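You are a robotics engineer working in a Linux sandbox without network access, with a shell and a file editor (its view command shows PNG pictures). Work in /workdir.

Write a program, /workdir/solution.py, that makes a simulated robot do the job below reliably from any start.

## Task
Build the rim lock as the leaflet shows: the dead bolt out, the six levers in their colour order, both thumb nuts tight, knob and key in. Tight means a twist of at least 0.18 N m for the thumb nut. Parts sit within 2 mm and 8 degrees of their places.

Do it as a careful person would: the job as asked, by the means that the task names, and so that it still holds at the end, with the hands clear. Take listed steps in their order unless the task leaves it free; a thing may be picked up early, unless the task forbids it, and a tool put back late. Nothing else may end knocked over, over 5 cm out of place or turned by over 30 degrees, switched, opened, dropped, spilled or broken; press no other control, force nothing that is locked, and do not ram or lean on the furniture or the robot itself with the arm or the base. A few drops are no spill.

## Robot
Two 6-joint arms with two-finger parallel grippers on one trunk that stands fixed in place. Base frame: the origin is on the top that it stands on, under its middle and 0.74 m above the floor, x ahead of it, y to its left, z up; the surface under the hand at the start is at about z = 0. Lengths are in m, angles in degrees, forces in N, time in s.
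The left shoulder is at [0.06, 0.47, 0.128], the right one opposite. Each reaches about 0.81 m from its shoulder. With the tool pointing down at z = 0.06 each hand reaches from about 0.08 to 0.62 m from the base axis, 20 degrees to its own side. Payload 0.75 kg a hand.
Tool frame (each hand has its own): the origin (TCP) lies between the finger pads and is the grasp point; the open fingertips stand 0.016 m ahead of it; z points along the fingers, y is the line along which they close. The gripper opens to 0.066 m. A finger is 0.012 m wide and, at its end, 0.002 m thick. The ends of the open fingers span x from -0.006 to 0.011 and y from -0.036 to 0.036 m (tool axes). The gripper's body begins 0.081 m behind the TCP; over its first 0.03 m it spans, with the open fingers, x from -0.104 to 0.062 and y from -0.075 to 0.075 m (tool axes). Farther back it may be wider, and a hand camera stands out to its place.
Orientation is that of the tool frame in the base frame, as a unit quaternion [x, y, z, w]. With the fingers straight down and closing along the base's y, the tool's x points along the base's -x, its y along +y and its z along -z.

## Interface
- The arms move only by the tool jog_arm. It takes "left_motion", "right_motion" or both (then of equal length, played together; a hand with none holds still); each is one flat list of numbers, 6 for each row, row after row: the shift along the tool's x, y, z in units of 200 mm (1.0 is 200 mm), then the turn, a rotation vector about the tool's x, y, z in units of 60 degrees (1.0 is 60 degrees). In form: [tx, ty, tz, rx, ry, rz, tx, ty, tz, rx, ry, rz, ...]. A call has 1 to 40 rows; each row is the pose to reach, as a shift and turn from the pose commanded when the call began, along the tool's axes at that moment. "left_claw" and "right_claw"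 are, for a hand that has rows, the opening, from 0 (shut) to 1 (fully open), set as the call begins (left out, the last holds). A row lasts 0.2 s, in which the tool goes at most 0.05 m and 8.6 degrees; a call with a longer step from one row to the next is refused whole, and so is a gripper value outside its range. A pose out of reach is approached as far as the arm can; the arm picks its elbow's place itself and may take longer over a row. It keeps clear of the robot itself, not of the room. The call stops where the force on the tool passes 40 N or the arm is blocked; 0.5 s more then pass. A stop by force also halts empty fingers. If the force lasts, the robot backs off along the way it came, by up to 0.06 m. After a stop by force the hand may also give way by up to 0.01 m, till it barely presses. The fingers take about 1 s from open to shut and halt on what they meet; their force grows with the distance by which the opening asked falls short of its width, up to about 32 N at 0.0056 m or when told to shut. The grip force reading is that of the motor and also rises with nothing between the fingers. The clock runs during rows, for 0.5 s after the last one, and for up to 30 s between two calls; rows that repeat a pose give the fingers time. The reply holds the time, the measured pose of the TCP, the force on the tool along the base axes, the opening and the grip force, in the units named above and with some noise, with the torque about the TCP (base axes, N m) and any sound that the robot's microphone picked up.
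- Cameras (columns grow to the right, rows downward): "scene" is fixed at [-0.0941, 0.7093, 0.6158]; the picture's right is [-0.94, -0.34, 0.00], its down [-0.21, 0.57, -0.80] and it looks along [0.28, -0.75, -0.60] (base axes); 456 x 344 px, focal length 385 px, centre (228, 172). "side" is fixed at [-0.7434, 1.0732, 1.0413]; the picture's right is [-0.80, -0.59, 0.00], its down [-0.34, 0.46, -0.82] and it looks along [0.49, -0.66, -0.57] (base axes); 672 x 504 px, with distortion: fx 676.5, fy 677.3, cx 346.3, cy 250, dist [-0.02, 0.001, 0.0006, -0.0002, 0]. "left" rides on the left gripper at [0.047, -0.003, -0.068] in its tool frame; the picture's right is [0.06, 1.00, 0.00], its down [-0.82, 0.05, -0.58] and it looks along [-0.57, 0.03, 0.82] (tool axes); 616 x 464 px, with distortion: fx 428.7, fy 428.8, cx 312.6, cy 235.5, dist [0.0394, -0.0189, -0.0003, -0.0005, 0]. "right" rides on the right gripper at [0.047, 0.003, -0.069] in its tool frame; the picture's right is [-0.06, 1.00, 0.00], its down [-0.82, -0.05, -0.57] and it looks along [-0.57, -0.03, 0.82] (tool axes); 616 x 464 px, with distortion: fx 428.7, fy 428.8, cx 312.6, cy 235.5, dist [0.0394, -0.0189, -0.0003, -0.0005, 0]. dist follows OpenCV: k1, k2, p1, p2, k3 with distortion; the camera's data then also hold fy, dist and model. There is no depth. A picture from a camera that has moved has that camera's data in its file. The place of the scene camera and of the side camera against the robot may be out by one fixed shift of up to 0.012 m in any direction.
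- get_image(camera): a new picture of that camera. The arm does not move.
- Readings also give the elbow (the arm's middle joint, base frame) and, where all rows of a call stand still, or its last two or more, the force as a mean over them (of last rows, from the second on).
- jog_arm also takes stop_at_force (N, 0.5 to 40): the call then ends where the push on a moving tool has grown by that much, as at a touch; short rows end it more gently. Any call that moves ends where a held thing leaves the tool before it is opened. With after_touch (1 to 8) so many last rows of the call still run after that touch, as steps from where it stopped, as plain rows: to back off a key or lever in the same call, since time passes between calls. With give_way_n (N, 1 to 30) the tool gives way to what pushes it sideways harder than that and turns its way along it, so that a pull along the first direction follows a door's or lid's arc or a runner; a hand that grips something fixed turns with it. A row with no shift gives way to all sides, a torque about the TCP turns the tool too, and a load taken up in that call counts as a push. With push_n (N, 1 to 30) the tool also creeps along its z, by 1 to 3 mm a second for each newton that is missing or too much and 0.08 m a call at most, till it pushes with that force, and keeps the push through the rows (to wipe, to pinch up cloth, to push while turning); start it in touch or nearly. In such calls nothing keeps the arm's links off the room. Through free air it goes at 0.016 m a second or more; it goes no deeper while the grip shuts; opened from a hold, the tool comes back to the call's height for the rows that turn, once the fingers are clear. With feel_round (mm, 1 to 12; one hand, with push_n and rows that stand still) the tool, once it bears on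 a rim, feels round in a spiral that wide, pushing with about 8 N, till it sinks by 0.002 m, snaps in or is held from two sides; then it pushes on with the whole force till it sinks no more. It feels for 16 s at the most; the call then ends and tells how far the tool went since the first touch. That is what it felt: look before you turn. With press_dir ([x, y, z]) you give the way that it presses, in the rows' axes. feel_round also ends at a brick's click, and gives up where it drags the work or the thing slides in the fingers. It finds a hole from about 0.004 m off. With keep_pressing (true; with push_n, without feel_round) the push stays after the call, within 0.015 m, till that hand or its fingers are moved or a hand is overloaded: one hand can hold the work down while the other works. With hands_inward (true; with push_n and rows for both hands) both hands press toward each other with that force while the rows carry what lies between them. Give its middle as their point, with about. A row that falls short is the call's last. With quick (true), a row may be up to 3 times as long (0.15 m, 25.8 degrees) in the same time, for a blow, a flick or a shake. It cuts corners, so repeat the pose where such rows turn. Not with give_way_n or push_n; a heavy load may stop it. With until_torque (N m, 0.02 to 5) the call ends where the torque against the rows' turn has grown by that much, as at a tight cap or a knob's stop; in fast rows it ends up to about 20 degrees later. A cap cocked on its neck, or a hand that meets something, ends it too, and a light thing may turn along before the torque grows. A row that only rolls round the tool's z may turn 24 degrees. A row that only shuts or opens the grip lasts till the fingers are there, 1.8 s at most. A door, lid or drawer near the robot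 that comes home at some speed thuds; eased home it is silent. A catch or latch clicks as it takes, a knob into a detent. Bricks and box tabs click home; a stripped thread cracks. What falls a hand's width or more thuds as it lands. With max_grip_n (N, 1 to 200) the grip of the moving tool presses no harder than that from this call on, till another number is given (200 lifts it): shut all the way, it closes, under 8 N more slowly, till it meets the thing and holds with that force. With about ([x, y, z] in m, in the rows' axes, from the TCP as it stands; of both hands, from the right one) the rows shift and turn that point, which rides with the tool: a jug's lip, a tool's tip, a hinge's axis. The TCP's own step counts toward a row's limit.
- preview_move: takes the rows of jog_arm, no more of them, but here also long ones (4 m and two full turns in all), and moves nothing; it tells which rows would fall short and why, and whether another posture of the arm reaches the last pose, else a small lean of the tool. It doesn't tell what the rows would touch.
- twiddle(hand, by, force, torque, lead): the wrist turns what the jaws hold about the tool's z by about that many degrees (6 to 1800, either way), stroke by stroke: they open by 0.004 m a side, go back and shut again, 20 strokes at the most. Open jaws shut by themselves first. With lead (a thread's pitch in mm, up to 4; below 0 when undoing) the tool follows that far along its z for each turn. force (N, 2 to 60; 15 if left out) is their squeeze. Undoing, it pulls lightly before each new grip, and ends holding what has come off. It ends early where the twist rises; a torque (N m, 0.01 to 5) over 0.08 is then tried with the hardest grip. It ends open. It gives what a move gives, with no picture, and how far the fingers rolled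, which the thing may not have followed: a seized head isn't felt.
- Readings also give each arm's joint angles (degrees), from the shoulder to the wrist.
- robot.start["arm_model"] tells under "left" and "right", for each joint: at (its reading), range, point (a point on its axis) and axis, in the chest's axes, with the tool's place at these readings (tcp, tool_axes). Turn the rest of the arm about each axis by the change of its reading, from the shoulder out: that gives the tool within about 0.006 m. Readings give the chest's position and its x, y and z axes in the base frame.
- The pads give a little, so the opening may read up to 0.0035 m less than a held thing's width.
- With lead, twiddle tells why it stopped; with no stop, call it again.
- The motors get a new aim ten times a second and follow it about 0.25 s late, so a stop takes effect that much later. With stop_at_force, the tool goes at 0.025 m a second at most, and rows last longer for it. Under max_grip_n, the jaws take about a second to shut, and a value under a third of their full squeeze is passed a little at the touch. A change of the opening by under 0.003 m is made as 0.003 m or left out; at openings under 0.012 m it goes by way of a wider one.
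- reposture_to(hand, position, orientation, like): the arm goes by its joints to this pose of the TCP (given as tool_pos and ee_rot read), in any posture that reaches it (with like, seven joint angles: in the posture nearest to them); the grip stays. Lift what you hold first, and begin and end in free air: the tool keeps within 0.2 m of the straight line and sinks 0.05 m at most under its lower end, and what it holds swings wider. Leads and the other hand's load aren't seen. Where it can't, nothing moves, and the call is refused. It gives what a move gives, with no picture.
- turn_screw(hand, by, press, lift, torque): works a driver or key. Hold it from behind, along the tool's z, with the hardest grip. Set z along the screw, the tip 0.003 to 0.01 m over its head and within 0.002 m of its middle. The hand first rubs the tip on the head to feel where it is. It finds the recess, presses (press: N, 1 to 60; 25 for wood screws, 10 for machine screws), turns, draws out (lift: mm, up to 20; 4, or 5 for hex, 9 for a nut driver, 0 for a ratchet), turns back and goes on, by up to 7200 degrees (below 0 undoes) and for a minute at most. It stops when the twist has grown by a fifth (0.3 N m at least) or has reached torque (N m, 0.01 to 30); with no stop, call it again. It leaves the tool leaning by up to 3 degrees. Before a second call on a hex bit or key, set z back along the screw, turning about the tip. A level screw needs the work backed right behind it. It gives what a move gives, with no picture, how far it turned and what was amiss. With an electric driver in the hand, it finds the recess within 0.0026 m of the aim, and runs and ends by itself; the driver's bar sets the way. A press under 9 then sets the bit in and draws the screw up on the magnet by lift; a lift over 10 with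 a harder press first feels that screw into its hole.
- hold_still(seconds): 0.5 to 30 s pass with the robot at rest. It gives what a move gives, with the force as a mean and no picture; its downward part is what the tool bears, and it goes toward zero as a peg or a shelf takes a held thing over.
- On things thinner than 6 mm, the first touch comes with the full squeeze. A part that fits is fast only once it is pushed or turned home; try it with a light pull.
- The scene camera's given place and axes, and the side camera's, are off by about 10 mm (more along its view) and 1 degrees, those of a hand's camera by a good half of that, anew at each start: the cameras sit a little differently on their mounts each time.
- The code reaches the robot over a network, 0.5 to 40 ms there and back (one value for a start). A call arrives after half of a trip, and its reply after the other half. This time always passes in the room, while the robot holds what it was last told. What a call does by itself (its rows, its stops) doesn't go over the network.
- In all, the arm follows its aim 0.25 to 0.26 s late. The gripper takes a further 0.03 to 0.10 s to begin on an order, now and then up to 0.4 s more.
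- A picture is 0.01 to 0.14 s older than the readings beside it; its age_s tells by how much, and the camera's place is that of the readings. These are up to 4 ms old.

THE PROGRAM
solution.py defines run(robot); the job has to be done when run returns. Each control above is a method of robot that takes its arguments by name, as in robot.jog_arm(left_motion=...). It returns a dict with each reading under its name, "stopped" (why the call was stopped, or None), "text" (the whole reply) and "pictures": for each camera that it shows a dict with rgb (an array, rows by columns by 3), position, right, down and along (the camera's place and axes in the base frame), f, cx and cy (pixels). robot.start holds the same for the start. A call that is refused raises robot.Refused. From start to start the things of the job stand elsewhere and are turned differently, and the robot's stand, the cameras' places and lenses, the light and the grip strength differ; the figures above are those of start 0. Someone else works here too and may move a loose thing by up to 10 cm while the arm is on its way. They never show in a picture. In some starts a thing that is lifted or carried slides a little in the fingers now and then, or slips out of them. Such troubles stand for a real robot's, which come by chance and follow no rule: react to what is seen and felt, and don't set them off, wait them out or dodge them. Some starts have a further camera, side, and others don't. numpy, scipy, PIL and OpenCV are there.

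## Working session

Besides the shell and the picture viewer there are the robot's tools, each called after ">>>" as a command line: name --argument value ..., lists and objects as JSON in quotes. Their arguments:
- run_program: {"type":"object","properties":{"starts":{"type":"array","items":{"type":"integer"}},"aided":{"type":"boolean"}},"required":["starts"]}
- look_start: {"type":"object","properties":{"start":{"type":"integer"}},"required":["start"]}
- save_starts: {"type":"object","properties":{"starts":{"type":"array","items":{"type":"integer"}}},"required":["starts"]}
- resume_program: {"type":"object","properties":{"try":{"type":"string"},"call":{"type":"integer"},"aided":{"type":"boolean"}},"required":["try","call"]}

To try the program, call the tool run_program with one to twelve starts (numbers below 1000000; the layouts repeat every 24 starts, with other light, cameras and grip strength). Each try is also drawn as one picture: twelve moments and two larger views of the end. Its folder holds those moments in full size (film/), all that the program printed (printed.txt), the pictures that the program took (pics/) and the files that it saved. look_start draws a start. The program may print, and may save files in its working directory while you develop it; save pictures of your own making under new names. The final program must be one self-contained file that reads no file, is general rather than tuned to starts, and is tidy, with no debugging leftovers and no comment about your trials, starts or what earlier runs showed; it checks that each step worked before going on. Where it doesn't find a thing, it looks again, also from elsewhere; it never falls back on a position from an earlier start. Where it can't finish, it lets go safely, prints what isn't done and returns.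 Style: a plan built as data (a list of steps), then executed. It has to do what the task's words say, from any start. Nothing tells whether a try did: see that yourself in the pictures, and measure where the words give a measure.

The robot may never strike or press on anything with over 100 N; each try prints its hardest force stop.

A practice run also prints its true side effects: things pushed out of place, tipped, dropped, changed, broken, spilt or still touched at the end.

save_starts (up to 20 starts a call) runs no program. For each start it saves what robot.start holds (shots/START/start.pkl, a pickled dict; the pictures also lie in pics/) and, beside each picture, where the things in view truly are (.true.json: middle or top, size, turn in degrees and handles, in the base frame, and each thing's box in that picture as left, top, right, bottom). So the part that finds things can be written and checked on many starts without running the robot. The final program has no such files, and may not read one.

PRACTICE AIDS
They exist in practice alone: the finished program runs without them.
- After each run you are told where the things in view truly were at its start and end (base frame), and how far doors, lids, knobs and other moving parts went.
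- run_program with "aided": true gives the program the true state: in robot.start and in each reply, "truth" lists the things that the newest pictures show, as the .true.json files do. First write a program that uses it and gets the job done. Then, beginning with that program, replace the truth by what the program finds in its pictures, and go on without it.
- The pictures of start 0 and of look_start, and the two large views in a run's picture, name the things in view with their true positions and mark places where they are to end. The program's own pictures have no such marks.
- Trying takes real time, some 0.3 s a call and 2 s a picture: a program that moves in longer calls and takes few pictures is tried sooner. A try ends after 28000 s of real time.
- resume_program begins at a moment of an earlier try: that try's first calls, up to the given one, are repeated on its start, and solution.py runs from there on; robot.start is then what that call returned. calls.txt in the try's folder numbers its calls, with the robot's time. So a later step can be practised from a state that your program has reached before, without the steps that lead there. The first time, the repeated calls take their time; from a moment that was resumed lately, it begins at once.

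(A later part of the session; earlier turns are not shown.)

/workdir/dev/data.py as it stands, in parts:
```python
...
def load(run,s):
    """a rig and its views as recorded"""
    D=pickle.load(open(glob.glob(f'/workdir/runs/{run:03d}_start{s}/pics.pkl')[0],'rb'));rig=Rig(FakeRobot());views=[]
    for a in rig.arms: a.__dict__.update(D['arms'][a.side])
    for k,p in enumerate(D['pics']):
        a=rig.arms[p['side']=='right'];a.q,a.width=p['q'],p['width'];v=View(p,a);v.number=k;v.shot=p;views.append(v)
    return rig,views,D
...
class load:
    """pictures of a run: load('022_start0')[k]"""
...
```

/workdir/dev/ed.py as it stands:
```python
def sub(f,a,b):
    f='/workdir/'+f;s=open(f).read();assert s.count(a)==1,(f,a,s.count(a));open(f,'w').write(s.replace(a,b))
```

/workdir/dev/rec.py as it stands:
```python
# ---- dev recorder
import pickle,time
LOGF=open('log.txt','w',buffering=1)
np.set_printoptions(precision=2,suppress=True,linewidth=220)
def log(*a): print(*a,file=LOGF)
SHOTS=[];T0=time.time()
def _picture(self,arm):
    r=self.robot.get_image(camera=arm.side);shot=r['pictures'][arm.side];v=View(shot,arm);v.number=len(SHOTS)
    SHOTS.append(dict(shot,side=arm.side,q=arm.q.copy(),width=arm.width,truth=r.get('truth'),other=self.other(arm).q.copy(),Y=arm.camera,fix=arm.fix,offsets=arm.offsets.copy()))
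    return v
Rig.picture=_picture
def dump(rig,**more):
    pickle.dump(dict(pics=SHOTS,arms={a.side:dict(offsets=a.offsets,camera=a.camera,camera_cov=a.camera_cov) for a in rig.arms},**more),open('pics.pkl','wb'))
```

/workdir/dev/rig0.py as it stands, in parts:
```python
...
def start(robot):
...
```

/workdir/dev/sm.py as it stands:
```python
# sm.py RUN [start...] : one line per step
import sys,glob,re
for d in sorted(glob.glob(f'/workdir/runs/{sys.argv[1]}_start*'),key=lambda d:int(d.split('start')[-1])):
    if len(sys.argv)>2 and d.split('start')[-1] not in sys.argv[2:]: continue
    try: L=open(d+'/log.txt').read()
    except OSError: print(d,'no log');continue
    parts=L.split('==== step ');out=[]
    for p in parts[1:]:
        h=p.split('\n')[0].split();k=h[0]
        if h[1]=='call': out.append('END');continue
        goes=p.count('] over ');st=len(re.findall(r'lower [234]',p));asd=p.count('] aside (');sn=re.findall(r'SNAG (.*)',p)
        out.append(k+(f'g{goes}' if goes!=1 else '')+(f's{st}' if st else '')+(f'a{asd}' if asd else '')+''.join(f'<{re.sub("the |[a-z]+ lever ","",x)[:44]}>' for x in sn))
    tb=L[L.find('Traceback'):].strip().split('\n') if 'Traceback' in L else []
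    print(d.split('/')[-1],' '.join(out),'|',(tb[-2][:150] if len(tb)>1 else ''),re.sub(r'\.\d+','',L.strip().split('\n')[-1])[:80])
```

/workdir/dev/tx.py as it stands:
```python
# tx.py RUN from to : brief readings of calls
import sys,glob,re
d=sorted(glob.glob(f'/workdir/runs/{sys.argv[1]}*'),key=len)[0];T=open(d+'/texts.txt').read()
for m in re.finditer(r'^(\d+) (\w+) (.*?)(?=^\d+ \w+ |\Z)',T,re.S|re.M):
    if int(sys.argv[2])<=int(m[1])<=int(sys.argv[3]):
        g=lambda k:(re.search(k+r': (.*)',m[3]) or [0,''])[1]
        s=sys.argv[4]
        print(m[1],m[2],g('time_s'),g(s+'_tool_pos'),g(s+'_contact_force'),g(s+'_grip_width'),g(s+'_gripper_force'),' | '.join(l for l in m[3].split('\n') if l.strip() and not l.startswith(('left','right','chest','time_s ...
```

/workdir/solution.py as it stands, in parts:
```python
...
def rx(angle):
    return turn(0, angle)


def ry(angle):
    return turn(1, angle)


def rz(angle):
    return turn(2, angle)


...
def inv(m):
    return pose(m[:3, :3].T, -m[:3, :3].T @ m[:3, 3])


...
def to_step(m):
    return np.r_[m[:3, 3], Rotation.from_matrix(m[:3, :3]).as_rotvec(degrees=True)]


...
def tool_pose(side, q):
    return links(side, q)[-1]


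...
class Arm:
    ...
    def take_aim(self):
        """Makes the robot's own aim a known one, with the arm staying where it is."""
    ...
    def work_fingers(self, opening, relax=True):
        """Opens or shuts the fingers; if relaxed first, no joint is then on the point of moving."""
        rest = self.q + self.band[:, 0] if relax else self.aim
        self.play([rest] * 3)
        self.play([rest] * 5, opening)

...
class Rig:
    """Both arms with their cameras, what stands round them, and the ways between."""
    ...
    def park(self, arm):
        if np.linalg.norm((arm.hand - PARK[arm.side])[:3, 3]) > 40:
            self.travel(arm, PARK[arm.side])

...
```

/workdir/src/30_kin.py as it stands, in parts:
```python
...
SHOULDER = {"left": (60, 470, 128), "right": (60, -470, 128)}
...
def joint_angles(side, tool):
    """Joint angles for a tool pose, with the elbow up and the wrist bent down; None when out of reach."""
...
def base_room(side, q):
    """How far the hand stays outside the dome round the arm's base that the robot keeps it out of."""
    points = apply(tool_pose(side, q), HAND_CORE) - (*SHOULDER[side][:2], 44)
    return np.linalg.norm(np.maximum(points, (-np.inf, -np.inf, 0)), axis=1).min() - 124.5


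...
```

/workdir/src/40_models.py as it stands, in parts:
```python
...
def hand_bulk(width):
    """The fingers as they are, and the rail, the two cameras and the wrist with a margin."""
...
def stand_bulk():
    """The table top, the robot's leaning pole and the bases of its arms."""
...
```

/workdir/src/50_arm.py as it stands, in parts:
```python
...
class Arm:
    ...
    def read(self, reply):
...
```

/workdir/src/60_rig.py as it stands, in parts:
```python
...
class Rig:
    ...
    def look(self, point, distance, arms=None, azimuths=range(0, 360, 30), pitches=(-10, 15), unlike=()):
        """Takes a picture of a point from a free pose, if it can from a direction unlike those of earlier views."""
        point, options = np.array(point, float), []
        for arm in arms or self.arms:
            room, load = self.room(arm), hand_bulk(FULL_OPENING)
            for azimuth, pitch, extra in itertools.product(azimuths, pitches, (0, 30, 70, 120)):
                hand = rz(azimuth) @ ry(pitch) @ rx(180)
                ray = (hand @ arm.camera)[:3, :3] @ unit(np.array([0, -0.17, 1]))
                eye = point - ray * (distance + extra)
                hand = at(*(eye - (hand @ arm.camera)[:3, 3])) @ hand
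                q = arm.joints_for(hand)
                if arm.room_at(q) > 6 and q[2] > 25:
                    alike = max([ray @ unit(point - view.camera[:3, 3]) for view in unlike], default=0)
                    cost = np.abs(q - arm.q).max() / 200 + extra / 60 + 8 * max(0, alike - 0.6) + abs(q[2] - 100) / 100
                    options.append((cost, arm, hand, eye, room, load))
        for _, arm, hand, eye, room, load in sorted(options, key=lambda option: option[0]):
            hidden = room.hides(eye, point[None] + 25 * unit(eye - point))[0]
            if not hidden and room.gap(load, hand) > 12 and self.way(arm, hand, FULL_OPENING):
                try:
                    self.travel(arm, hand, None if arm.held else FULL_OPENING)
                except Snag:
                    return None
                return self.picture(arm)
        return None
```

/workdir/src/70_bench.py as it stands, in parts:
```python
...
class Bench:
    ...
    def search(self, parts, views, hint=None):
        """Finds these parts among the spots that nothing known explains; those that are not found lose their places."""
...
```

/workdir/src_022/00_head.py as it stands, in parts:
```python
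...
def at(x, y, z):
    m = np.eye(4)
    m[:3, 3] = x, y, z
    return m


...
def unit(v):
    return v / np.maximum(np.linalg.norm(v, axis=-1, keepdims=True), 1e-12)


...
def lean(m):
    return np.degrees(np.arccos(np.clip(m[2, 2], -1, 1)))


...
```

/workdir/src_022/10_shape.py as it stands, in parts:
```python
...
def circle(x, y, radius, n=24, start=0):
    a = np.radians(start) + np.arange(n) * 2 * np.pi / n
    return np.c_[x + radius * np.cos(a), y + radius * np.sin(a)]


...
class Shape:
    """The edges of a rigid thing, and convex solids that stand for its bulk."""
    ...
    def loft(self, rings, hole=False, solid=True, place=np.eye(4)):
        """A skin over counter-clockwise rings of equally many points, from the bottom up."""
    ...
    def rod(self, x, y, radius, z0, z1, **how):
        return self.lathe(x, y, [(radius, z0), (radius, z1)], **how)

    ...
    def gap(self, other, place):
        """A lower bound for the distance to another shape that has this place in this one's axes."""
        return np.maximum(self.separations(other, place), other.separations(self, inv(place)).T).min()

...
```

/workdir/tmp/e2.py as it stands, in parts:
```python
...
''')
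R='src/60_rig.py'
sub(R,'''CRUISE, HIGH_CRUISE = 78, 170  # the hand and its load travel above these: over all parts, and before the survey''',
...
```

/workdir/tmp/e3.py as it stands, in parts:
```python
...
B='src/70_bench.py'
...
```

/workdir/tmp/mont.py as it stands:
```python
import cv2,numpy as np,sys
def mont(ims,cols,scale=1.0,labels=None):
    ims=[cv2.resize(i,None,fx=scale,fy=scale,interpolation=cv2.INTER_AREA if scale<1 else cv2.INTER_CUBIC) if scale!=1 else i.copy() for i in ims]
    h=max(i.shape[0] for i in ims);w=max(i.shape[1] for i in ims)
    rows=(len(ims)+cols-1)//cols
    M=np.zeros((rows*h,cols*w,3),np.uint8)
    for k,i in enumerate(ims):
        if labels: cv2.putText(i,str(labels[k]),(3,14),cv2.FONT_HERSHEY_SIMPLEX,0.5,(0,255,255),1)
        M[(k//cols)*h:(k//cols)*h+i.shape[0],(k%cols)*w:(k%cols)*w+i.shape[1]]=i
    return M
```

```bash
cd /workdir; python3 dev/sm.py 023; sed -n '/==== step 16/,$p' runs/023_start4/log.txt | cut -c1-220 | grep -v "^   call" | tail -120
```

```text
023_start4 0 1g0 2 3 4 5 6 7 8a1 9 10s2 11g0 12 13g2s5 14g0 15g0 16 17 18 19g2s7 20g0 |  cpu 114 real 3040
023_start16 0 1g0 2 3 4 5 6 7 8 9 10<arm was stopped: stopped in row 8 (left hand> 11g0 12 13g0s8<there is no way to take follower><there is no way to take follower><there is no way to take follower><there is no way to take follower><there is no way to take follower><there is no way to take follower><there is no way to take follower><there is no way to take follower> |  cpu 53 real 769
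[521 p90] stroke 4 True 0.07 0.12 24.2 164.51 [1.3 0.4 0.3]
[525 p91] thumb nut 0.66 174 [-0.26  0.19  0.07 -0.06  0.06  0.  ]
[526 p91] centred [-0.21 -0.28 -0.07  0.08  0.55  0.12] [ 47.35 -32.87   4.33]
[531 p91] stroke 5 True 0.07 0.08 24.2 164.3 [ 0.9 -0.2 -0.2]
[535 p92] thumb nut 0.64 174 [ 0.03 -0.04 -0.12 -0.07  0.03 -0.  ]
[537 p92] centred [-0.16  0.22  0.42  0.04  0.51 -0.  ] [ 47.3  -32.9    3.51]
[542 p92] stroke 6 False 0.11 -0.03 24.1 -56.69 [-0.2 -1.2  0.1]
[543 p92]   tighten -55.0 1.45 0.4 24.2
[547 p93] case 0.61 368 [ 0.5   0.39  0.41  0.54  0.29 -0.78]
[547 p93] thumb nut 0.82 174 [ 0.19 -0.14  1.05  0.53 -2.43 -0.33]
[547 p93] seated [-0.07 -0.19  1.04  0.53 -2.43 -0.33] 0.94
  truth thumb nut [0.15, -0.056, 0.042] 115.0 0
==== step 18 thumb nut call 547 cpu 53 real 1621
[549 p94] inspect thumb nut 1 False False
[551 p95] inspect thumb nut 2 0.86 [330.97 -96.27   0.32  -1.04   0.18   0.71]
[551 p95] move ('right', np.float64(0.0), 38.9, 0, 30.9, 0, 0, 0)
[551 p95] - None
[554 p96] thumb nut 0.68 174 [-0.64 -0.02  0.68 -0.57  0.1   1.88]
[564 p96] before grip [ 0.86 -0.34  0.71 -0.21  0.19 -0.04] 0 [0.5 1.1 0.7]
[566 p96] after grip [ 1.25 -0.39  0.71 -0.21  0.29 -0.04] 24.3
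[569 p97] in hand 0.68 0.67 0.68 128 [-0.59 -0.13  0.05  1.43  0.66 -0.16]
[569 p97] case 0.72 40 [ 0.37 -0.42  0.73 -0.07  0.15 -0.54]
[571 p97] over [ -0.05  -0.32 -12.27  -1.19   1.08  -0.21] 0 31
[572 p97]   lower 0 [-1.14 -0.22 -9.18 -1.18  1.17 -0.2 ] [1.1 4.2 1.7]
[573 p97]   lower 0 [-0.32 -1.16 -6.54 -1.26  0.78 -0.04] [1.4 5.  1.8]
[574 p97]   lower 0 [-0.54 -0.89 -5.45 -1.25  0.79 -0.06] [-0.3  4.3  0.9]
[579 p98] thumb nut 0.67 174 [-0.11  0.3  -1.14 -0.94  0.77  0.04]
[580 p98] centred [-0.01 -0.58  0.39 -0.16 -0.08  0.04] [-46.86 -33.68   5.52]
[584 p98] stroke 0 True 0.12 0.08 24.8 164.5 [-0.4 -2.3 -0.2]
[588 p99] thumb nut 0.66 174 [-0.03 -0.32 -0.04  0.    0.04  0.04]
[590 p99] centred [ 0.25  0.31 -0.57 -0.58 -0.17  0.01] [-47.16 -33.57   4.77]
[594 p99] stroke 1 True 0.1 0.08 24.8 164.82 [-0.3  2.   0.6]
[598 p100] thumb nut 0.65 174 [-0.48 -0.63 -0.07  0.06 -0.04 -0.04]
[599 p100] centred [ 0.99 -0.52 -0.35 -0.58 -0.1   0.08] [-47.65 -32.95   4.  ]
[603 p100] stroke 2 True 0.07 0.08 24.8 164.42 [-0.5  0.6  0. ]
[607 p101] thumb nut 0.58 174 [ 0.17 -0.07  0.48 -0.06  0.12  0.02]
[608 p101] centred [ 0.74 -0.31 -0.34 -0.72 -0.2   0.09] [-47.76 -33.1    3.77]
[612 p101] stroke 3 True 0.08 0.09 24.8 164.83 [ 0.1  0.8 -0.1]
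[616 p102] thumb nut 0.63 174 [ 0.14  0.3  -0.15 -0.04  0.14 -0.  ]
[616 p102] centred [ 0.83 -0.28  0.34 -0.69 -0.1   0.02] [-47.5  -33.3    2.92]
[621 p102] stroke 4 True 0.09 0.1 24.8 164.33 [ 0.2  1.4 -0.5]
[625 p103] thumb nut 0.64 174 [ 0.13  0.45 -0.18 -0.01  0.02  0.  ]
[626 p103] centred [ 0.37 -0.41 -0.55 -0.71 -0.27 -0.01] [-47.1  -33.54   2.04]
[631 p103] stroke 5 True 0.04 0.06 24.8 164.41 [0.1 2.4 0.4]
[635 p104] thumb nut 0.58 174 [-0.18 -0.68  0.49 -0.06  0.13 -0.03]
[636 p104] centred [-0.76  0.13 -0.51 -0.89 -0.69  0.02] [-47.71 -33.2    1.83]
[641 p104] stroke 6 False 0.09 -0.05 24.1 -13.99 [-0.6  0.8  0.8]
[642 p104]   tighten -11.87 0.85 0.31 24.1
[643 p104]   tighten -10.69 0.66 0.33 24.1
[644 p104]   tighten -10.08 1.06 0.34 24.1
[645 p104]   tighten -8.89 0.87 0.37 24.2
[646 p104]   tighten -8.27 1.25 0.33 24.2
[647 p104]   tighten -6.99 0.96 0.34 24.2
[648 p104]   tighten -6.2 1.17 0.4 24.2
[652 p105] case 0.77 76 [ 0.08  0.88 -0.9  -0.26 -0.2   0.09]
[652 p105] thumb nut 0.77 174 [ 0.12  0.2   0.45  0.57 -1.91 -0.45]
[652 p105] seated [-0.08  0.14  0.44  0.57 -1.91 -0.45] 0.96
  truth thumb nut [0.15, -0.057, 0.042] 115.0 0
==== step 19 key call 652 cpu 56 real 2457
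[652 p105] move ('right', np.float64(0.4), 18.1, 0, 10.1, 0, 0, 0)
[652 p105] - None
[655 p106] key 0.74 173 [ 0.73 -0.49 -0.52  0.26 -0.01  0.24]
[658 p106] before grip [ 0.12 -0.26  0.24 -0.37 -0.21 -0.11] 0 [-0.7 -1.1  1.4]
[660 p106] after grip [ 0.04  0.03  0.1  -0.43 -0.25 -0.16] 3.5
[663 p107] in hand 0.68 0.74 0.68 143 [ 0.3   0.   -1.13  0.2   0.42  0.  ]
[663 p107] case 0.62 191 [ 0.36  0.26  0.07  0.1  -0.16 -0.11]
[663 p107] cover 0.78 156 [-0.3   0.17  0.01  0.03 -0.01 -0.27]
[666 p107] over [ -0.17   0.51 -18.63   0.67  -0.26  -0.03] 0 10
[667 p107]   lower 0 [  0.93   0.01 -17.34   0.56  -0.33  -0.09] [-1.3 -3.3  2.8]
[668 p107]   lower 0 [  1.54  -0.21 -17.33   0.55  -0.35  -0.08] [-0.5 -3.6  4.2]
[669 p107]   lower 1 [  1.42   0.06 -17.23   0.63  -0.1   -0.1 ] [ 0.  -2.4  4.4]
[671 p107]   lower 2 [  1.61  -0.05 -17.24   0.83  -0.07   0.06] [-0.5 -0.7  5.5]
[673 p107]   lower 3 [  1.2   -0.56 -17.12   1.06   0.17   0.17] [-1.5 -1.1  6.2]
[675 p107]   lower 4 [  0.34  -0.04 -17.21   1.23  -0.07  -0.4 ] [-0.4 -0.3  5.4]
[677 p108] in hand 0.7 0.74 0.7 143 [ 0.2  -0.05 -0.44  0.6   0.09  0.31]
[677 p108] case 0.64 184 [-0.1  -0.24 -0.01 -0.01 -0.01 -0.05]
[677 p108] cover 0.81 146 [ 0.    0.   -0.    0.   -0.01  0.  ]
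[678 p108] over [  0.65  -0.1  -20.06   0.12   0.62   0.  ] 0 10
[679 p108]   lower 0 [  1.65   0.09 -18.78   0.15   0.31   0.02] [0.7 2.9 0.5]
[680 p108]   lower 0 [  1.15  -0.2  -17.57   0.06   0.34  -0.  ] [0.2 0.9 1.1]
[681 p108]   lower 0 [  0.99  -0.11 -17.55   0.06   0.37  -0.01] [-1.1 -3.2  2.9]
[682 p108]   lower 1 [  0.98  -0.07 -17.56   0.11   0.5   -0.  ] [-1.5 -2.2  2. ]
[684 p108]   lower 2 [  1.45  -0.03 -17.54   0.13   0.18  -0.11] [0.4 1.7 4.8]
[686 p108]   lower 3 [  0.74   0.06 -17.58   0.2    0.6   -0.14] [-0.9 -3.5  5. ]
[688 p108]   lower 4 [ -0.07   0.71 -15.64   0.21   0.55  -0.18] [-0.7  0.2 -0.2]
[689 p108]   lower 0 [  0.08   0.89 -14.64   0.22   0.59  -0.19] [-1.3 -2.   2.4]
[690 p108]   lower 0 [ -0.2    0.77 -12.01   0.28   0.83  -0.18] [-0.5 -3.5  0.6]
[691 p108]   lower 0 [ 0.17  0.88 -7.62  0.2   0.5  -0.11] [1.1 2.2 3.8]
[692 p108]   lower 0 [ 0.53  0.87 -7.7   0.12 -0.04 -0.08] [-0.8  0.6  8. ]
[693 p108]   lower 1 [ 0.53  0.87 -7.7   0.12 -0.04 -0.08] [-0.2 -3.   6.9]
[695 p108]   lower 2 [ 0.18  1.04 -4.73  0.17  0.42 -0.32] [-0.3 -2.7  0.4]
[696 p108]   lower 0 [-0.07  0.85 -2.05  0.17  0.79  0.02] [-2.3 -7.   4. ]
[697 p108]   lower 0 [-0.16  0.89 -2.04  0.19  0.91  0.01] [-2.  -4.3  3. ]
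[701 p109] case 0.65 297 [ 0.05  0.02  0.04 -0.2   0.16 -0.02]
[701 p109] key 0.56 123 [ 0.37  0.02  0.34  0.09 -0.24  0.11]
[701 p109] seated [ 0.24 -0.02  0.34  0.09 -0.24  0.11] 1.0
  truth key bush [0.153, -0.008, 0.016] -80.0 0
  truth pipe key [0.154, -0.008, 0.05] -91.0 0
==== step 20 knob call 701 cpu 58 real 2845
[701 p109] inspect knob 0 False False
[701 p109] inspect knob 0 False False
[701 p109] inspect knob 0 False False
[708 p112] inspect knob 0 False False
[708 p112] inspect knob 0 False False
[708 p112] inspect knob 0 False False
Traceback (most recent call last):
  File "solution.py", line 2343, in run
    b.carry_out(step)
    ~~~~~~~~~~~^^^^^^
  File "solution.py", line 2191, in carry_out
    return step.action(self, step)
           ~~~~~~~~~~~^^^^^^^^^^^^
  File "solution.py", line 2133, in fit
    self.bench.find(part)
    ~~~~~~~~~~~~~~~^^^^^^
  File "solution.py", line 1626, in find
    raise Lost(f"the {part.name} was not found")
<run_path>.Lost: the knob was not found

cpu 114.750603284 real 3040.757692337036
```

```bash
cd /workdir && sed -n '/==== step 10/,$p' runs/023_start16/log.txt | cut -c1-260 | head -90
```

```text
==== step 10 latch call 295 cpu 37 real 549
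[295 p59] move ('left', np.float64(3.6), 40, 0, 32, 9.5, 0, 0)
[295 p59] - None
[298 p60] latch 0.81 500 [ 0.36  0.49  0.29 -0.09  0.06 -0.  ]
[304 p60] before grip [ 0.48 -0.36 -0.55  0.07  0.2   0.11] 0 [ 0.5 -0.1 -0.4]
[306 p60] after grip [-0.06 -0.04 -0.5  -0.    0.04  0.11] 25.4
   call 307 jog_arm stopped in row 8 (left hand): the held thing left the tool; the commanded pose is now the measured one stopped in row 8 (left hand): the held thing left the tool; the commanded pose is now the measured one
[308 p60] SNAG the arm was stopped: stopped in row 8 (left hand): the held thing left the tool; the commanded pose is now the measured one
[313 p61] inspect latch 1 False False
[316 p62] inspect latch 2 0.66 [179.31 193.4   20.24   0.46   0.17  91.18]
[316 p62] move ('left', np.float64(3.6), 40, 0, 32, 9.5, 0, 0)
[316 p62] - None
[320 p63] latch 0.77 535 [ 0.16  0.13 -0.21 -0.21  0.02 -0.03]
[323 p63] before grip [ 0.43  0.6   0.1  -0.01 -0.08 -0.27] 0 [ 0.4 -2.4  0.3]
[325 p63] after grip [ 0.18  0.65  0.5   0.   -0.11 -0.33] 25.4
[328 p64] in hand 0.68 0.68 0.68 555 [ 0.07  0.08 -0.26 -0.66  0.04 -0.07]
[328 p64] case 0.8 511 [ 0.17  0.12  0.09  0.01 -0.01  0.15]
[329 p64] over [  0.23   0.14 -26.45   1.07  -0.18  -0.09] 9.5 32
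[330 p64]   lower 0 [ -1.15   0.13 -21.85   1.08  -0.41  -0.11] [ 0.4 -3.5 -0.9]
[331 p64]   lower 0 [ -0.01  -0.15 -17.54   0.99  -0.44  -0.05] [ 0.6  0.4 -0.3]
[332 p64]   lower 0 [  1.52  -0.08 -11.68   1.    -0.62  -0.04] [ 0.1 -0.2  0.9]
[333 p64]   lower 0 [-0.82 -0.11 -8.66  0.97  0.13  0.09] [0.6 2.6 1.3]
[335 p64] slid [ 0.05 -0.06 -8.59  0.96 -0.08  0.36]
[339 p65] case 0.75 918 [ 0.12 -0.2   0.12  0.06  0.04 -0.04]
[339 p65] latch 0.8 462 [-0.22 -0.68  0.2  -0.11 -0.09  1.08]
[339 p65] seated [-0.23 -0.67  0.2  -0.11 -0.09  1.08] 0.89
  truth latch bolt [0.09, 0.039, 0.02] 90.0 0
==== step 11 latch call 339 cpu 40 real 618
[341 p66] case 0.74 671 [0.09 0.27 0.08 0.04 0.   0.03]
[341 p66] latch 0.79 519 [-0.41 -0.55 -0.18  0.29  0.18  1.28]
[341 p66] seated [-0.38 -0.6  -0.18  0.29  0.18  1.28] 0.92
  truth latch bolt [0.09, 0.039, 0.02] 90.0 0
==== step 12 latch spring call 341 cpu 40 real 621
[341 p66] move ('left', np.float64(0.6), 23, 0, 15, 0, 0, 12)
[341 p66] - None
[344 p67] latch spring 0.54 106 [ 0.38  1.01 -0.08 -0.   -0.08 -0.25]
[347 p67] before grip [ 0.32 -0.05 -0.19 -0.07 -0.43 -0.09] 0 [-1.9  0.2  0.7]
[349 p67] after grip [-0.09  0.29 -0.03 -0.09 -0.63 -0.29] 7.6
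[352 p68] in hand 0.48 0.48 0.48 79 [ 0.22 -0.16  0.09 -0.01  3.16 -0.75]
[352 p68] case 0.69 92 [-0.07 -0.15  0.05  0.12 -0.1   0.12]
[357 p68] over [-0.75 -0.25 -7.46  1.26  2.03  0.8 ] 0 15
[358 p68]   lower 0 [-0.91 -0.21 -4.47  1.43  1.57  1.12] [ 0.5 -0.4  1.1]
[359 p68]   lower 0 [-0.78 -0.34 -0.78  1.48  1.15  0.94] [ 1.  -1.6  1.7]
[360 p68]   lower 0 [-0.79 -0.32 -0.53  1.54  0.93  0.88] [ 1.  -2.9  5.3]
[363 p68] slid [-0.76 -0.35 -0.53  1.52  1.03  0.39]
[367 p69] case 0.67 374 [-0.26 -0.03 -0.05 -0.12 -0.06 -0.08]
[367 p69] latch spring 0.46 95 [ 1.   -0.39 -0.14 -0.09  1.58  0.75]
[367 p69] seated [ 1.   -0.39 -0.14 -0.09  1.58  0.75] 0.37
  truth latch spring [0.089, -0.021, 0.023] 179.0 90
==== step 13 follower call 367 cpu 41 real 699
[370 p70] inspect follower 1 False False
[373 p71] inspect follower 2 0.71 [  33.74  354.76    3.2    -0.15   -0.28 -178.62]
[373 p71] SNAG there is no way to take the follower
[377 p72] inspect follower 1 False False
[380 p73] inspect follower 2 0.71 [  33.77  354.64    3.08   -0.04   -0.03 -178.75]
[380 p73] SNAG there is no way to take the follower
[385 p74] inspect follower 1 False False
[388 p75] inspect follower 2 0.7 [  33.51  354.91    2.88   -0.21   -0.31 -178.66]
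[388 p75] SNAG there is no way to take the follower
[392 p76] inspect follower 1 False False
[395 p77] inspect follower 2 0.7 [  33.91  354.67    3.1    -0.01   -0.02 -178.84]
[395 p77] SNAG there is no way to take the follower
[400 p78] inspect follower 1 False False
[403 p79] inspect follower 2 0.72 [  33.69  354.76    3.23   -0.06   -0.14 -178.63]
[403 p79] SNAG there is no way to take the follower
[407 p80] inspect follower 1 False False
[410 p81] inspect follower 2 0.7 [  33.82  354.73    2.86   -0.17   -0.06 -178.77]
[410 p81] SNAG there is no way to take the follower
[415 p82] inspect follower 1 False False
[418 p83] inspect follower 2 0.7 [  33.83  354.77    2.99   -0.19   -0.26 -178.69]
[418 p83] SNAG there is no way to take the follower
[422 p84] inspect follower 1 False False
[425 p85] inspect follower 2 0.72 [  33.91  354.84    3.03   -0.     -0.12 -178.68]
[425 p85] SNAG there is no way to take the follower
Traceback (most recent call last):
  File "solution.py", line 2343, in run
    b.carry_out(step)
    ~~~~~~~~~~~^^^^^^
  File "solution.py", line 2196, in carry_out
    raise Lost(f"the {step.name} could not be fitted")
<run_path>.Lost: the follower could not be fitted

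cpu 53.427869585 real 769.7046408653259
```

```bash
cd /workdir && head -40 runs/023_start4/log.txt | cut -c1-150 | grep -i "knob\|nut\|foll\|bush"; python3 dev/tx.py 023_start4 699 712 right; tail -c 1500 runs/023_start4/texts.txt; cat dev/x_prev.py
```

```text
key bush [ 268.45 -341.15    7.7    -2.92  114.31  128.89]
follower [ 293.27 -393.48    2.05   -0.      0.92   94.12]
thumb nut [ 227.32 -431.06    0.14   -0.8    -2.64   -1.53]
thumb nut [332.57 -94.94   0.06  -1.1   -1.17  -2.16]
knob [ 213.97 -237.09   -0.41    0.01   -0.12   18.55]
699 jog_arm 1125.7 [0.1631, -0.014, 0.08] [-0.2, -2.5, -0.4] 0.0091 0.1 
700 jog_arm 1128.0 [0.1634, -0.0133, 0.1198] [-0.2, 0.2, -2.7] 0.0091 0.0 
701 get_image      taken
702 jog_arm 1131.9 [0.1805, -0.2393, 0.2084] [2.2, 3.3, 1.6] 0.0657 0.1 
703 get_image      taken
704 jog_arm 1136.7 [0.2972, -0.2871, 0.1769] [-3.0, -0.8, -1.1] 0.0657 0.2 
705 jog_arm 1137.8 [0.2972, -0.2871, 0.1768] [1.2, 1.0, 0.2] 0.0657 0.0 
706 get_image      taken
707 jog_arm 1140.9 [0.2967, -0.1911, 0.1785] [-3.1, -2.3, -1.5] 0.0657 0.1 
708 get_image      taken
709 jog_arm 1157.0 [0.2295, -0.299, 0.2362] [2.4, 2.3, 2.5] 0.0657 0.1 
710 jog_arm 1159.7 [0.1963, -0.3439, 0.2362] [0.1, 0.5, 0.2] 0.0657 0.1 
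711 jog_arm 1162.9 [0.1963, -0.3439, 0.2362] [-0.2, -0.6, 0.7] 0.0657 0.1 
712 get_image      taken
t_mean force: [0.62, -1.31, 0.16]
left_wrist_torque: [0.0, -0.01, 0.04]
left_grip_width: 0.0655
left_gripper_force: 0.1
left_joint angles: [44.8, -33.2, 0.0, 117.3, -4.7, 94.4, 42.1]
left_elbow: [-0.0208, 0.551, 0.412]
right_tool_pos: [0.1962, -0.3426, 0.2369]
right_ee_rot: [-0.022, 1.0, -0.005, -0.003]
right_contact_force: [1.5, 0.8, 1.4]
right_mean force: [0.96, 1.25, 1.62]
right_wrist_torque: [0.02, 0.02, -0.01]
right_grip_width: 0.0657
right_gripper_force: 0.0
right_joint angles: [43.2, -32.4, 0.0, 118.0, -0.2, 95.1, 40.7]
right_elbow: [-0.0199, -0.546, 0.4131]
right joints allow a turn about the tool's z of: [130.0, -210.0]
chest position: [-0.0002, -0.0001, 0.128]
chest axes: [[1.0, 0.0, 0.0], [0.0, 1.0, 0.0], [0.0, 0.0, 1.0]]
806 reposture_to time_s: 1355.6
left_tool_pos: [0.2056, 0.3483, 0.2436]
left_ee_rot: [0.02, 0.999, 0.02, 0.038]
left_contact_force: [0.7, -0.2, 0.6]
left_wrist_torque: [0.02, -0.01, 0.0]
left_grip_width: 0.0655
left_gripper_force: 0.1
left_joint angles: [44.8, -33.2, 0.0, 117.3, -4.7, 94.4, 42.1]
left_elbow: [-0.0208, 0.551, 0.412]
right_tool_pos: [0.1958, -0.3431, 0.2382]
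right_ee_rot: [-0.022, 1.0, -0.002, 0.001]
right_contact_force: [0.3, 0.8, -1.2]
right_wrist_torque: [0.01, -0.01, 0.02]
right_grip_width: 0.0657
right_gripper_force: 0.1
right_joint angles: [43.2, -32.8, 0.0, 118.0, -0.2, 95.0, 40.6]
right_elbow: [-0.0221, -0.5469, 0.4119]
chest position: [-0.0002, -0.0001, 0.128]
chest axes: [[1.0, 0.0, 0.0], [0.0, 1.0, 0.0], [0.0, 0.0, 1.0]]
def run(robot):
    rig=Rig(robot);rng=np.random.default_rng(1);out=[]
    for arm in rig.arms: arm.take_aim()
    for arm in rig.arms: rig.park(arm)
    for n in range(520):
        arm=rig.arms[n%2];sg=1-2*(n%2);back=inv(tool_pose(arm.side,arm.aim))
        for _ in range(100):
            pole=n%4>1
            c=np.array([0,0.]) if pole else np.array(SHOULDER[arm.side][:2],float)
            th=np.radians(rng.uniform(-50,100) if pole else rng.uniform(-115,20))*sg;d=np.array([np.cos(th),np.sin(th)])
            R=rz(rng.uniform(0,360))@ry(rng.choice([0,0,rng.uniform(-35,50)]))@rx(180);z=rng.uniform(15,70)
            P=[at(*(c+d*r),z)@R for r in(260,180,140,100,60)]
            qs=[joint_angles(arm.side,p) for p in P]
            if min(map(joint_room,qs[:3]))>3: break
        way=[tool_pose(arm.side,q) for q in np.linspace(arm.aim,qs[0],6)[1:]]+P[1:]
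        rows=[to_step(back@p)/np.repeat([200,60],3) for p in way]
        try: r=robot.preview_move(**{arm.side+'_motion':np.ravel(rows).tolist()});t=r['text']
        except robot.Refused as e: t='REFUSED '+str(e)
        if n<6: log(n,list(r.keys()),t)
        out.append((arm.side,pole,P,t))
    pickle.dump(out,open('prev.pkl','wb'));log(time.time()-T0)
```

```bash
cd /workdir && python3 - <<'E'
exec(open('dev/ed.py').read())
sub('src/60_rig.py','point[None] + 25 * unit(eye - point))[0]','point[None] + 0.2 * distance * unit(eye - point))[0]')
E
cat > tmp/q.py <<'E'
import glob,json,pickle,numpy as np,os
L={}
def add(s,t):
    if not any(k in t['name'] for k in('nut','follower','bush','door knob')): return
    c=np.array(t.get('centre',t.get('middle')))*1000;l=L.setdefault(s%24,[])
    if c[2]<40 and all(o[0]!=t['name'] or np.linalg.norm(o[1]-c)>25 for o in l): l.append((t['name'],c,t['tilt'],t['yaw']))
for f in glob.glob('shots/*/pics/*.true.json'):
    d=json.load(open(f));d=d if isinstance(d,list) else d.get('things',d)
    for t in d: add(int(f.split('/')[1]),t)
for f in glob.glob('runs/01[13]_start*/pics.pkl'):
    for p in pickle.load(open(f,'rb'))['pics']:
        for t in p.get('truth') or []: add(int(f.split('start')[1].split('/')[0]),t)
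for s in sorted(L):
    print(s,' | '.join(f"{n.split()[-1]}({c[0]:.0f},{c[1]:.0f},{c[2]:.0f}){'t%d'%t if t else ''} d{np.hypot(c[0]-60,abs(c[1])-470):.0f}/p{np.hypot(*c[:2]):.0f}" for n,c,t,y in sorted(L[s],key=lambda o:o[0])))
pickle.dump(L,open('tmp/loose.pkl','wb'))
E
python3 tmp/q.py
```

```text
0 knob(263,-68,34) d450/p272 | bush(262,-268,17) d286/p375 | follower(132,-358,12) d133/p382 | nut(239,-138,7) d377/p276 | nut(194,-426,7) d141/p468
1 knob(92,-323,25)t73 d150/p336 | bush(370,-261,5) d374/p453 | follower(189,-377,12) d159/p422 | nut(418,-254,7) d418/p489
2 knob(334,-355,34) d297/p487 | bush(353,-256,5) d363/p436 | follower(211,-398,12) d167/p450 | nut(298,33,7) d498/p300
3 knob(266,-375,19)t59 d227/p460 | bush(182,-398,5) d142/p438 | follower(279,-53,12) d471/p284 | nut(347,-251,7) d361/p428
4 knob(204,-234,34) d276/p310 | bush(261,-334,7)t90 d243/p424 | follower(287,-394,12) d239/p487 | nut(220,-428,7) d165/p481
5 knob(338,-11,34) d537/p338 | bush(386,-184,5) d434/p428 | follower(282,-353,24) d251/p452 | nut(387,-288,7) d374/p482
6 knob(360,-302,34) d344/p470 | bush(314,34,5) d505/p316 | follower(171,-373,8)t90 d147/p410 | nut(262,-11,7) d501/p262
7 knob(143,-120,18)t81 d360/p187 | bush(338,-401,5) d286/p524 | follower(341,-207,12) d385/p399 | nut(418,-238,7) d427/p481 | nut(-21,-222,7) d261/p223
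8 knob(290,-317,23)t68 d276/p430 | bush(68,14,5) d456/p69 | follower(224,-242,10)t120 d281/p330 | nut(326,20,7) d523/p327
9 knob(239,-113,13)t74 d399/p264 | bush(357,-279,5) d353/p453 | follower(-11,-211,12) d269/p211 | nut(345,-7,7) d544/p345
10 knob(225,-139,34) d370/p264 | bush(369,-147,5) d447/p397 | follower(-8,-187,12) d291/p187 | nut(347,-365,7) d306/p504
11 knob(-30,-146,34) d336/p149 | bush(434,-293,5) d414/p524 | follower(229,-236,12) d289/p329 | nut(367,-199,7) d409/p417
12 knob(-25,-215,34) d269/p216 | bush(255,-151,7)t90 d374/p296 | follower(-28,-155,8)t90 d327/p158 | nut(269,-72,7) d450/p278
13 knob(345,-333,34) d316/p479 | bush(-24,-255,5) d231/p256 | follower(335,-207,12) d381/p394 | nut(299,-107,7)t180 d435/p318
14 knob(217,-115,13)t73 d388/p246 | bush(-24,-212,5) d271/p213 | follower(20,-294,24) d180/p295 | nut(332,-61,7) d491/p338
15 knob(228,-295,34) d243/p373 | bush(365,-135,5) d453/p389 | follower(249,-356,12) d221/p434 | nut(279,35,7) d487/p281
16 knob(22,-91,34) d381/p94 | bush(306,244,5) d334/p391 | follower(38,356,12) d116/p358 | board(8,181,8) d294/p181 | nut(150,371,7) d134/p400 | nut(17,133,19) d340/p134
17 knob(207,-309,34) d218/p372 | bush(355,-71,5) d496/p362 | follower(-37,-318,8)t90 d180/p320 | nut(285,-75,7) d455/p295
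18 knob(345,-52,34) d506/p349 | bush(280,23,5) d498/p281 | follower(108,-57,12) d416/p122 | nut(231,-204,7)t180 d316/p308
19 knob(356,-262,34) d362/p442 | bush(158,-384,5) d130/p415 | follower(-16,-307,8)t90 d180/p307 | nut(292,-62,7) d469/p299 | nut(306,49,7) d488/p310
20 knob(-16,-292,34) d194/p292 | bush(253,-374,5) d216/p452 | follower(208,-274,24) d246/p344 | nut(335,-370,7) d293/p499 | nut(245,-217,12)t58 d313/p327
21 knob(320,-311,34) d305/p446 | bush(272,-1,5) d515/p272 | follower(272,-80,12) d444/p284 | nut(322,-51,7) d494/p326
22 knob(-35,272,34) d220/p274 | bush(-79,-21,5) d470/p82 | follower(68,275,12) d195/p283 | nut(244,83,7) d429/p258
23 knob(341,56,34) d500/p346 | bush(324,-168,7)t90 d401/p365 | follower(238,-387,12) d196/p454 | nut(235,-166,7) d351/p288
```

```bash
cd /workdir && ls runs/*/prev.pkl; python3 - <<'E'
import pickle,glob,re,collections
out=pickle.load(open(glob.glob('runs/*/prev.pkl')[0],'rb'))
C=collections.Counter(re.sub(r'[-\d.]+','#',t)[:420] for *_,t in out)
for t,n in C.most_common(8): print(n,t,'\n')
print([t for s,p,P,t in out if not p and 'body' in t][0])
E
ls tmp/*.py | tr '\n' ' '; grep -l "prev.pkl" tmp/*.py
```

```text
runs/018_start0/prev.pkl
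99 right hand would fall short: row #, #, # (row #: the arm would meet the robot's body; short by # m and # degrees; no clear posture reaches the last pose from here) 

87 left hand would fall short: row #, #, # (row #: the arm would meet the robot's body; short by # m and # degrees; no clear posture reaches the last pose from here) 

54 left hand would fall short: row # (row #: the arm would meet the robot's body; short by # m and # degrees; no clear posture reaches the last pose from here) 

48 right hand would fall short: row # (row #: the arm would meet the robot's body; short by # m and # degrees; no clear posture reaches the last pose from here) 

40 left hand would fall short: row #, # (row #: the arm would meet the robot's body; short by # m and # degrees; no clear posture reaches the last pose from here) 

25 right hand would fall short: row #, # (row #: the arm would meet the robot's body; short by # m and # degrees; no clear posture reaches the last pose from here) 

23 right hand would fall short: row #, #, #, #, # (row #: joint # at its end (# is at the shoulder); short by # m and # degrees; no clear posture reaches the last pose from here) 

21 right hand would fall short: row # (row #: the arm would meet the robot's body; short by # m and # degrees; no clear posture reaches the last pose from here; it does with the tool turned by [#, #, #] degrees about the base axes) 

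right hand would fall short: row 7, 8, 9 (row 7: the arm would meet the robot's body; short by 0.026 m and 0.0 degrees; no clear posture reaches the last pose from here)
tmp/ba0.py tmp/c1.py tmp/c2.py tmp/c3.py tmp/c4.py tmp/c5.py tmp/c6.py tmp/c7.py tmp/c8.py tmp/c9.py tmp/cov.py tmp/cov2.py tmp/e1.py tmp/e2.py tmp/e3.py tmp/e4.py tmp/e5.py tmp/e6.py tmp/f1.py tmp/f2.py tmp/f3.py tmp/k1.py tmp/k2.py tmp/k3.py tmp/l.py tmp/m1.py tmp/m10.py tmp/m11.py tmp/m12.py tmp/m2.py tmp/m3.py tmp/m4.py tmp/m5.py tmp/m6.py tmp/m7.py tmp/m8.py tmp/m9.py tmp/mk_case.py tmp/mont.py tmp/p1.py tmp/p2.py tmp/p3.py tmp/pl.py tmp/pl2.py tmp/q.py tmp/r.py tmp/r1.py tmp/reg.py tmp/s1.py tmp/s2.py tmp/s3.py tmp/t1.py tmp/t10.py tmp/t11.py tmp/t2.py tmp/t3.py tmp/t4.py tmp/t5.py tmp/t6.py tmp/t7.py tmp/t8.py tmp/t9.py tmp/v11.py tmp/p1.py
```

```bash
cd /workdir && cat tmp/p1.py; cat > tmp/q.py <<'E'
exec(open('/workdir/dev/lib.py').read())
import re,collections
out=pickle.load(open('runs/018_start0/prev.pkl','rb'))
print(collections.Counter((p,'body' in t,'fall short' in t) for s,p,P,t in out))
st=stand_bulk();R=[]
for s,pole,P,t in out:
    m=re.search(r"row (\d+): the arm would meet the robot's body; short by ([\d.]+) m",t)
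    if not m or int(m[1])<6: continue
    k=int(m[1])-5;d=unit((P[0]-P[-1])[:3,3]);H=at(*(d*float(m[2])*1000))@P[k]
    q=joint_angles(s,H)
    R.append((pole,180-lean(H),H[2,3],np.hypot(*(H[:2,3]-(0 if pole else np.array(SHOULDER[s][:2])))),base_room(s,q) if q is not None else np.nan,Shape().rod(0,0,55,0,38).rod(0,0,48,38,102).loft([np.c_[circle(x, 0, 25, 8), np.full(8, z)] for x, z in ((0, 90), (-190, 700))]).gap(hand_bulk(66),H), (H[:2,2]@d[:2])))
R=np.array(R,float);print(R[R[:,0]==1][:40]);B=R[R[:,0]==0];print(len(B),np.nanstd(B[:,4]),np.nanpercentile(B[:,4],[1,10,50,90,99]));print(B[np.argsort(B[:,3])][:25])
E
python3 tmp/q.py
```

```text
exec(open('/workdir/dev/data.py').read())
import re
out=pickle.load(open('runs/018_start0/prev.pkl','rb'));S=[]
why=collections.Counter()
for side,pole,P,t in out:
    m=re.search(r'\(row (\d+): (.*?); short by ([\d.]+) m and ([\d.]+)',t)
    why[m.group(2)[:30] if m else t[:40]]+=1
    if m and 'body' in m.group(2) and int(m.group(1))>=6 and float(m.group(4))<1.5:
        k=int(m.group(1))-5;d=unit((P[0]-P[1])[:3,3]);S.append((side,pole,at(*(d*float(m.group(3))*1000))@P[k]))
print(why,len(S))
st=stand_bulk();st.corners=st.corners[1:];hb=hand_bulk(66)
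for pole in(False,True):
    rows=[]
    for side,p,H in S:
        if p!=pole: continue
        G=np.maximum(st.separations(hb,H),hb.separations(st,inv(H)).T);i,j=np.unravel_index(G.argmin(),G.shape)
        c=np.array([0,0.]) if pole else np.array(SHOULDER[side][:2],float);v=c-H[:2,3]
        az=wrap(np.degrees(np.arctan2(v[1],v[0]))-heading(H));pitch=np.degrees(np.arcsin(-H[2,0]))
        rows.append((az,pitch,H[2,3],np.linalg.norm(v),G.min(),i,j,joint_angles(side,H)[2]))
    rows=np.array(rows);print('pole',pole,len(rows))
    for a0 in range(-180,180,30):
        r=rows[(rows[:,0]>=a0)&(rows[:,0]<a0+30)&(abs(rows[:,1])<1)];r2=rows[(rows[:,0]>=a0)&(rows[:,0]<a0+30)&(abs(rows[:,1])>=1)]
        if len(r): print(a0,len(r),'r',r[:,3].min().round(),r[:,3].max().round(),'gap',np.percentile(r[:,4],[0,50,100]).round(),set(map(tuple,r[:,5:7].astype(int).tolist())),'| pitched gap',np.percentile(r2[:,4],[0,50,100]).round() if len(r2) else '')
pickle.dump(S,open('tmp/bound.pkl','wb'))
Counter({(False, True, True): 229, (True, True, True): 196, (True, False, True): 57, (False, False, True): 31, (True, False, False): 7})
[[  1.     0.    37.17  74.   295.41 -16.09   0.  ]
 [  1.     0.    41.69 101.   356.27 -16.09   0.  ]
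 [  1.     0.    61.19  81.   219.87 -10.81   0.  ]
 [  1.     0.    60.08  74.   262.27  -9.76  -0.  ]
 [  1.    34.4   50.51  95.   304.47 -20.83   0.12]
 [  1.     0.    50.16 120.   203.66 -19.9   -0.  ]
 [  1.     3.11  32.42 138.   177.15 -11.16   0.05]
 [  1.     0.    29.18 138.   193.34 -19.12  -0.  ]
 [  1.     0.    35.69  91.   228.84 -12.38  -0.  ]
 [  1.    43.    42.52  99.   179.45 -11.69  -0.1 ]
 [  1.    27.36  36.59  73.   205.34  -8.78  -0.39]
 [  1.     0.    68.61  87.   326.92 -15.44  -0.  ]
 [  1.     0.    42.71  88.   291.38 -13.7   -0.  ]
 [  1.     0.    15.93  97.   202.48 -10.07  -0.  ]
 [  1.     0.    67.96  85.   329.97 -15.97  -0.  ]
 [  1.     0.    22.92  98.   214.94 -25.24  -0.  ]
 [  1.     0.    24.62  78.   257.02 -13.38   0.  ]
 [  1.    12.53  20.37 113.   263.93 -16.11   0.13]
 [  1.     0.    16.87 112.   200.32  -9.13  -0.  ]
 [  1.     0.    18.4   82.   223.67  -7.6    0.  ]
 [  1.    21.08  18.61 122.   236.22 -22.09   0.18]
 [  1.     0.    46.66  78.   251.4   -9.32   0.  ]
 [  1.     0.    36.21 104.   192.81 -15.88  -0.  ]
 [  1.     0.    15.15 113.   330.7  -10.85   0.  ]
 [  1.     0.    41.69 100.   198.   -13.87  -0.  ]
 [  1.     2.56  39.17 113.   214.04 -16.36  -0.04]
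 [  1.    22.43  34.43 123.   220.03 -24.5    0.38]
 [  1.     5.56  36.22 123.   205.66 -16.99  -0.09]
 [  1.     0.    31.49 119.   280.22 -17.07   0.  ]
 [  1.     0.    34.31  95.   338.22  -8.47   0.  ]
 [  1.     0.    36.53  94.   232.12 -17.61   0.  ]
 [  1.     0.    62.84  79.   286.82 -15.56  -0.  ]
 [  1.    43.71  15.11 144.   263.91 -36.4    0.63]
 [  1.    10.78  55.34  96.   322.73 -22.06   0.06]
 [  1.     5.07  62.94  74.   281.85 -15.91   0.09]
 [  1.    23.9   66.96  64.   260.74 -13.12  -0.3 ]
 [  1.     0.    60.46  96.   204.56 -18.12   0.  ]
 [  1.     0.    26.78 102.   304.1   -9.65  -0.  ]
 [  1.     0.    43.87 100.   199.57 -14.79  -0.  ]
 [  1.     0.    44.83  98.   209.88 -20.01   0.  ]]
229 5.890641663061293 [-11.76  -6.97   0.52   5.69  14.06]
[[  0.     0.    68.5  123.    -1.07 198.53  -0.  ]
 [  0.     0.    62.74 124.    -3.36 191.55   0.  ]
 [  0.    26.35  34.41 124.    -7.05 151.79  -0.44]
 [  0.    21.15  26.92 126.    -3.18 277.77  -0.36]
 [  0.     0.    47.8  126.   -11.43 184.94  -0.  ]
 [  0.    16.45  55.48 126.    -6.14 217.14  -0.27]
 [  0.     0.    46.9  127.    -8.15 194.94   0.  ]
 [  0.    11.78  67.09 128.     1.29 357.91  -0.2 ]
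 [  0.    30.52  49.21 129.    -8.43 168.67  -0.48]
 [  0.     8.57  34.97 129.    -4.25 163.49  -0.15]
 [  0.    16.21  28.22 133.     1.46 140.7   -0.27]
 [  0.     0.    50.41 134.    -3.56 181.81   0.  ]
 [  0.     0.    58.94 134.    -0.62 247.07   0.  ]
 [  0.    33.76  27.36 134.   -11.89 159.19  -0.43]
 [  0.     0.    55.65 135.     0.57 248.47  -0.  ]
 [  0.     0.    65.82 136.     4.38 367.34   0.  ]
 [  0.     0.    59.3  136.    -3.34 176.78  -0.  ]
 [  0.    19.41  63.78 137.    -8.17 277.36   0.33]
 [  0.     1.53  29.53 137.    -5.76 173.31   0.03]
 [  0.     0.34  52.77 137.    -9.42 159.89  -0.01]
 [  0.     0.    68.12 137.     6.59 276.89  -0.  ]
 [  0.     0.    42.44 138.    -0.82 206.83  -0.  ]
 [  0.     0.    63.7  138.     5.02 415.42  -0.  ]
 [  0.     0.    47.04 138.    -0.57 378.1    0.  ]
 [  0.     0.    64.82 140.     4.28 301.57   0.  ]]
```

```bash
cd /workdir && cat > dev/x_prev2.py <<'E'
def run(robot):
    rig=Rig(robot);rng=np.random.default_rng(int(abs(robot.start['right_tool_pos'][1])*1e5));out=[]
    for arm in rig.arms: arm.take_aim()
    for arm in rig.arms: rig.park(arm)
    for opening in (66,24):
      for arm in rig.arms: arm.work_fingers(opening)
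      for n in range(260):
        arm=rig.arms[n%2];sg=1-2*(n%2);back=inv(tool_pose(arm.side,arm.aim))
        for _ in range(100):
            c=np.array(SHOULDER[arm.side][:2],float);az=rng.uniform(-115,0)*sg
            th=np.radians(az);d=np.array([np.cos(th),np.sin(th)])
            R=rz(az+rng.normal()*20)@ry(rng.uniform(0,70))@rz(rng.choice([0,180,0,180,rng.uniform(0,360)])+rng.normal()*12)@rx(180);z=rng.uniform(3,25)
            P=[at(*(c+d*r),z)@R@at(0,0,-16.4) for r in(260,180,140,110,70)]
            qs=[joint_angles(arm.side,p) for p in P]
            if min(map(joint_room,qs[:4]))>3: break
        way=[tool_pose(arm.side,q) for q in np.linspace(arm.aim,qs[0],6)[1:]]+P[1:]
        rows=[to_step(back@p)/np.repeat([200,60],3) for p in way]
        try: r=robot.preview_move(**{arm.side+'_motion':np.ravel(rows).tolist()});t=r['text']
        except robot.Refused as e: t='REFUSED '+str(e)
        out.append((arm.side,opening,P,t))
    pickle.dump(out,open('prev.pkl','wb'));log(time.time()-T0)
E
cat src/*.py dev/rec.py dev/x_prev2.py > solution.py
```

```text
(no output)
```

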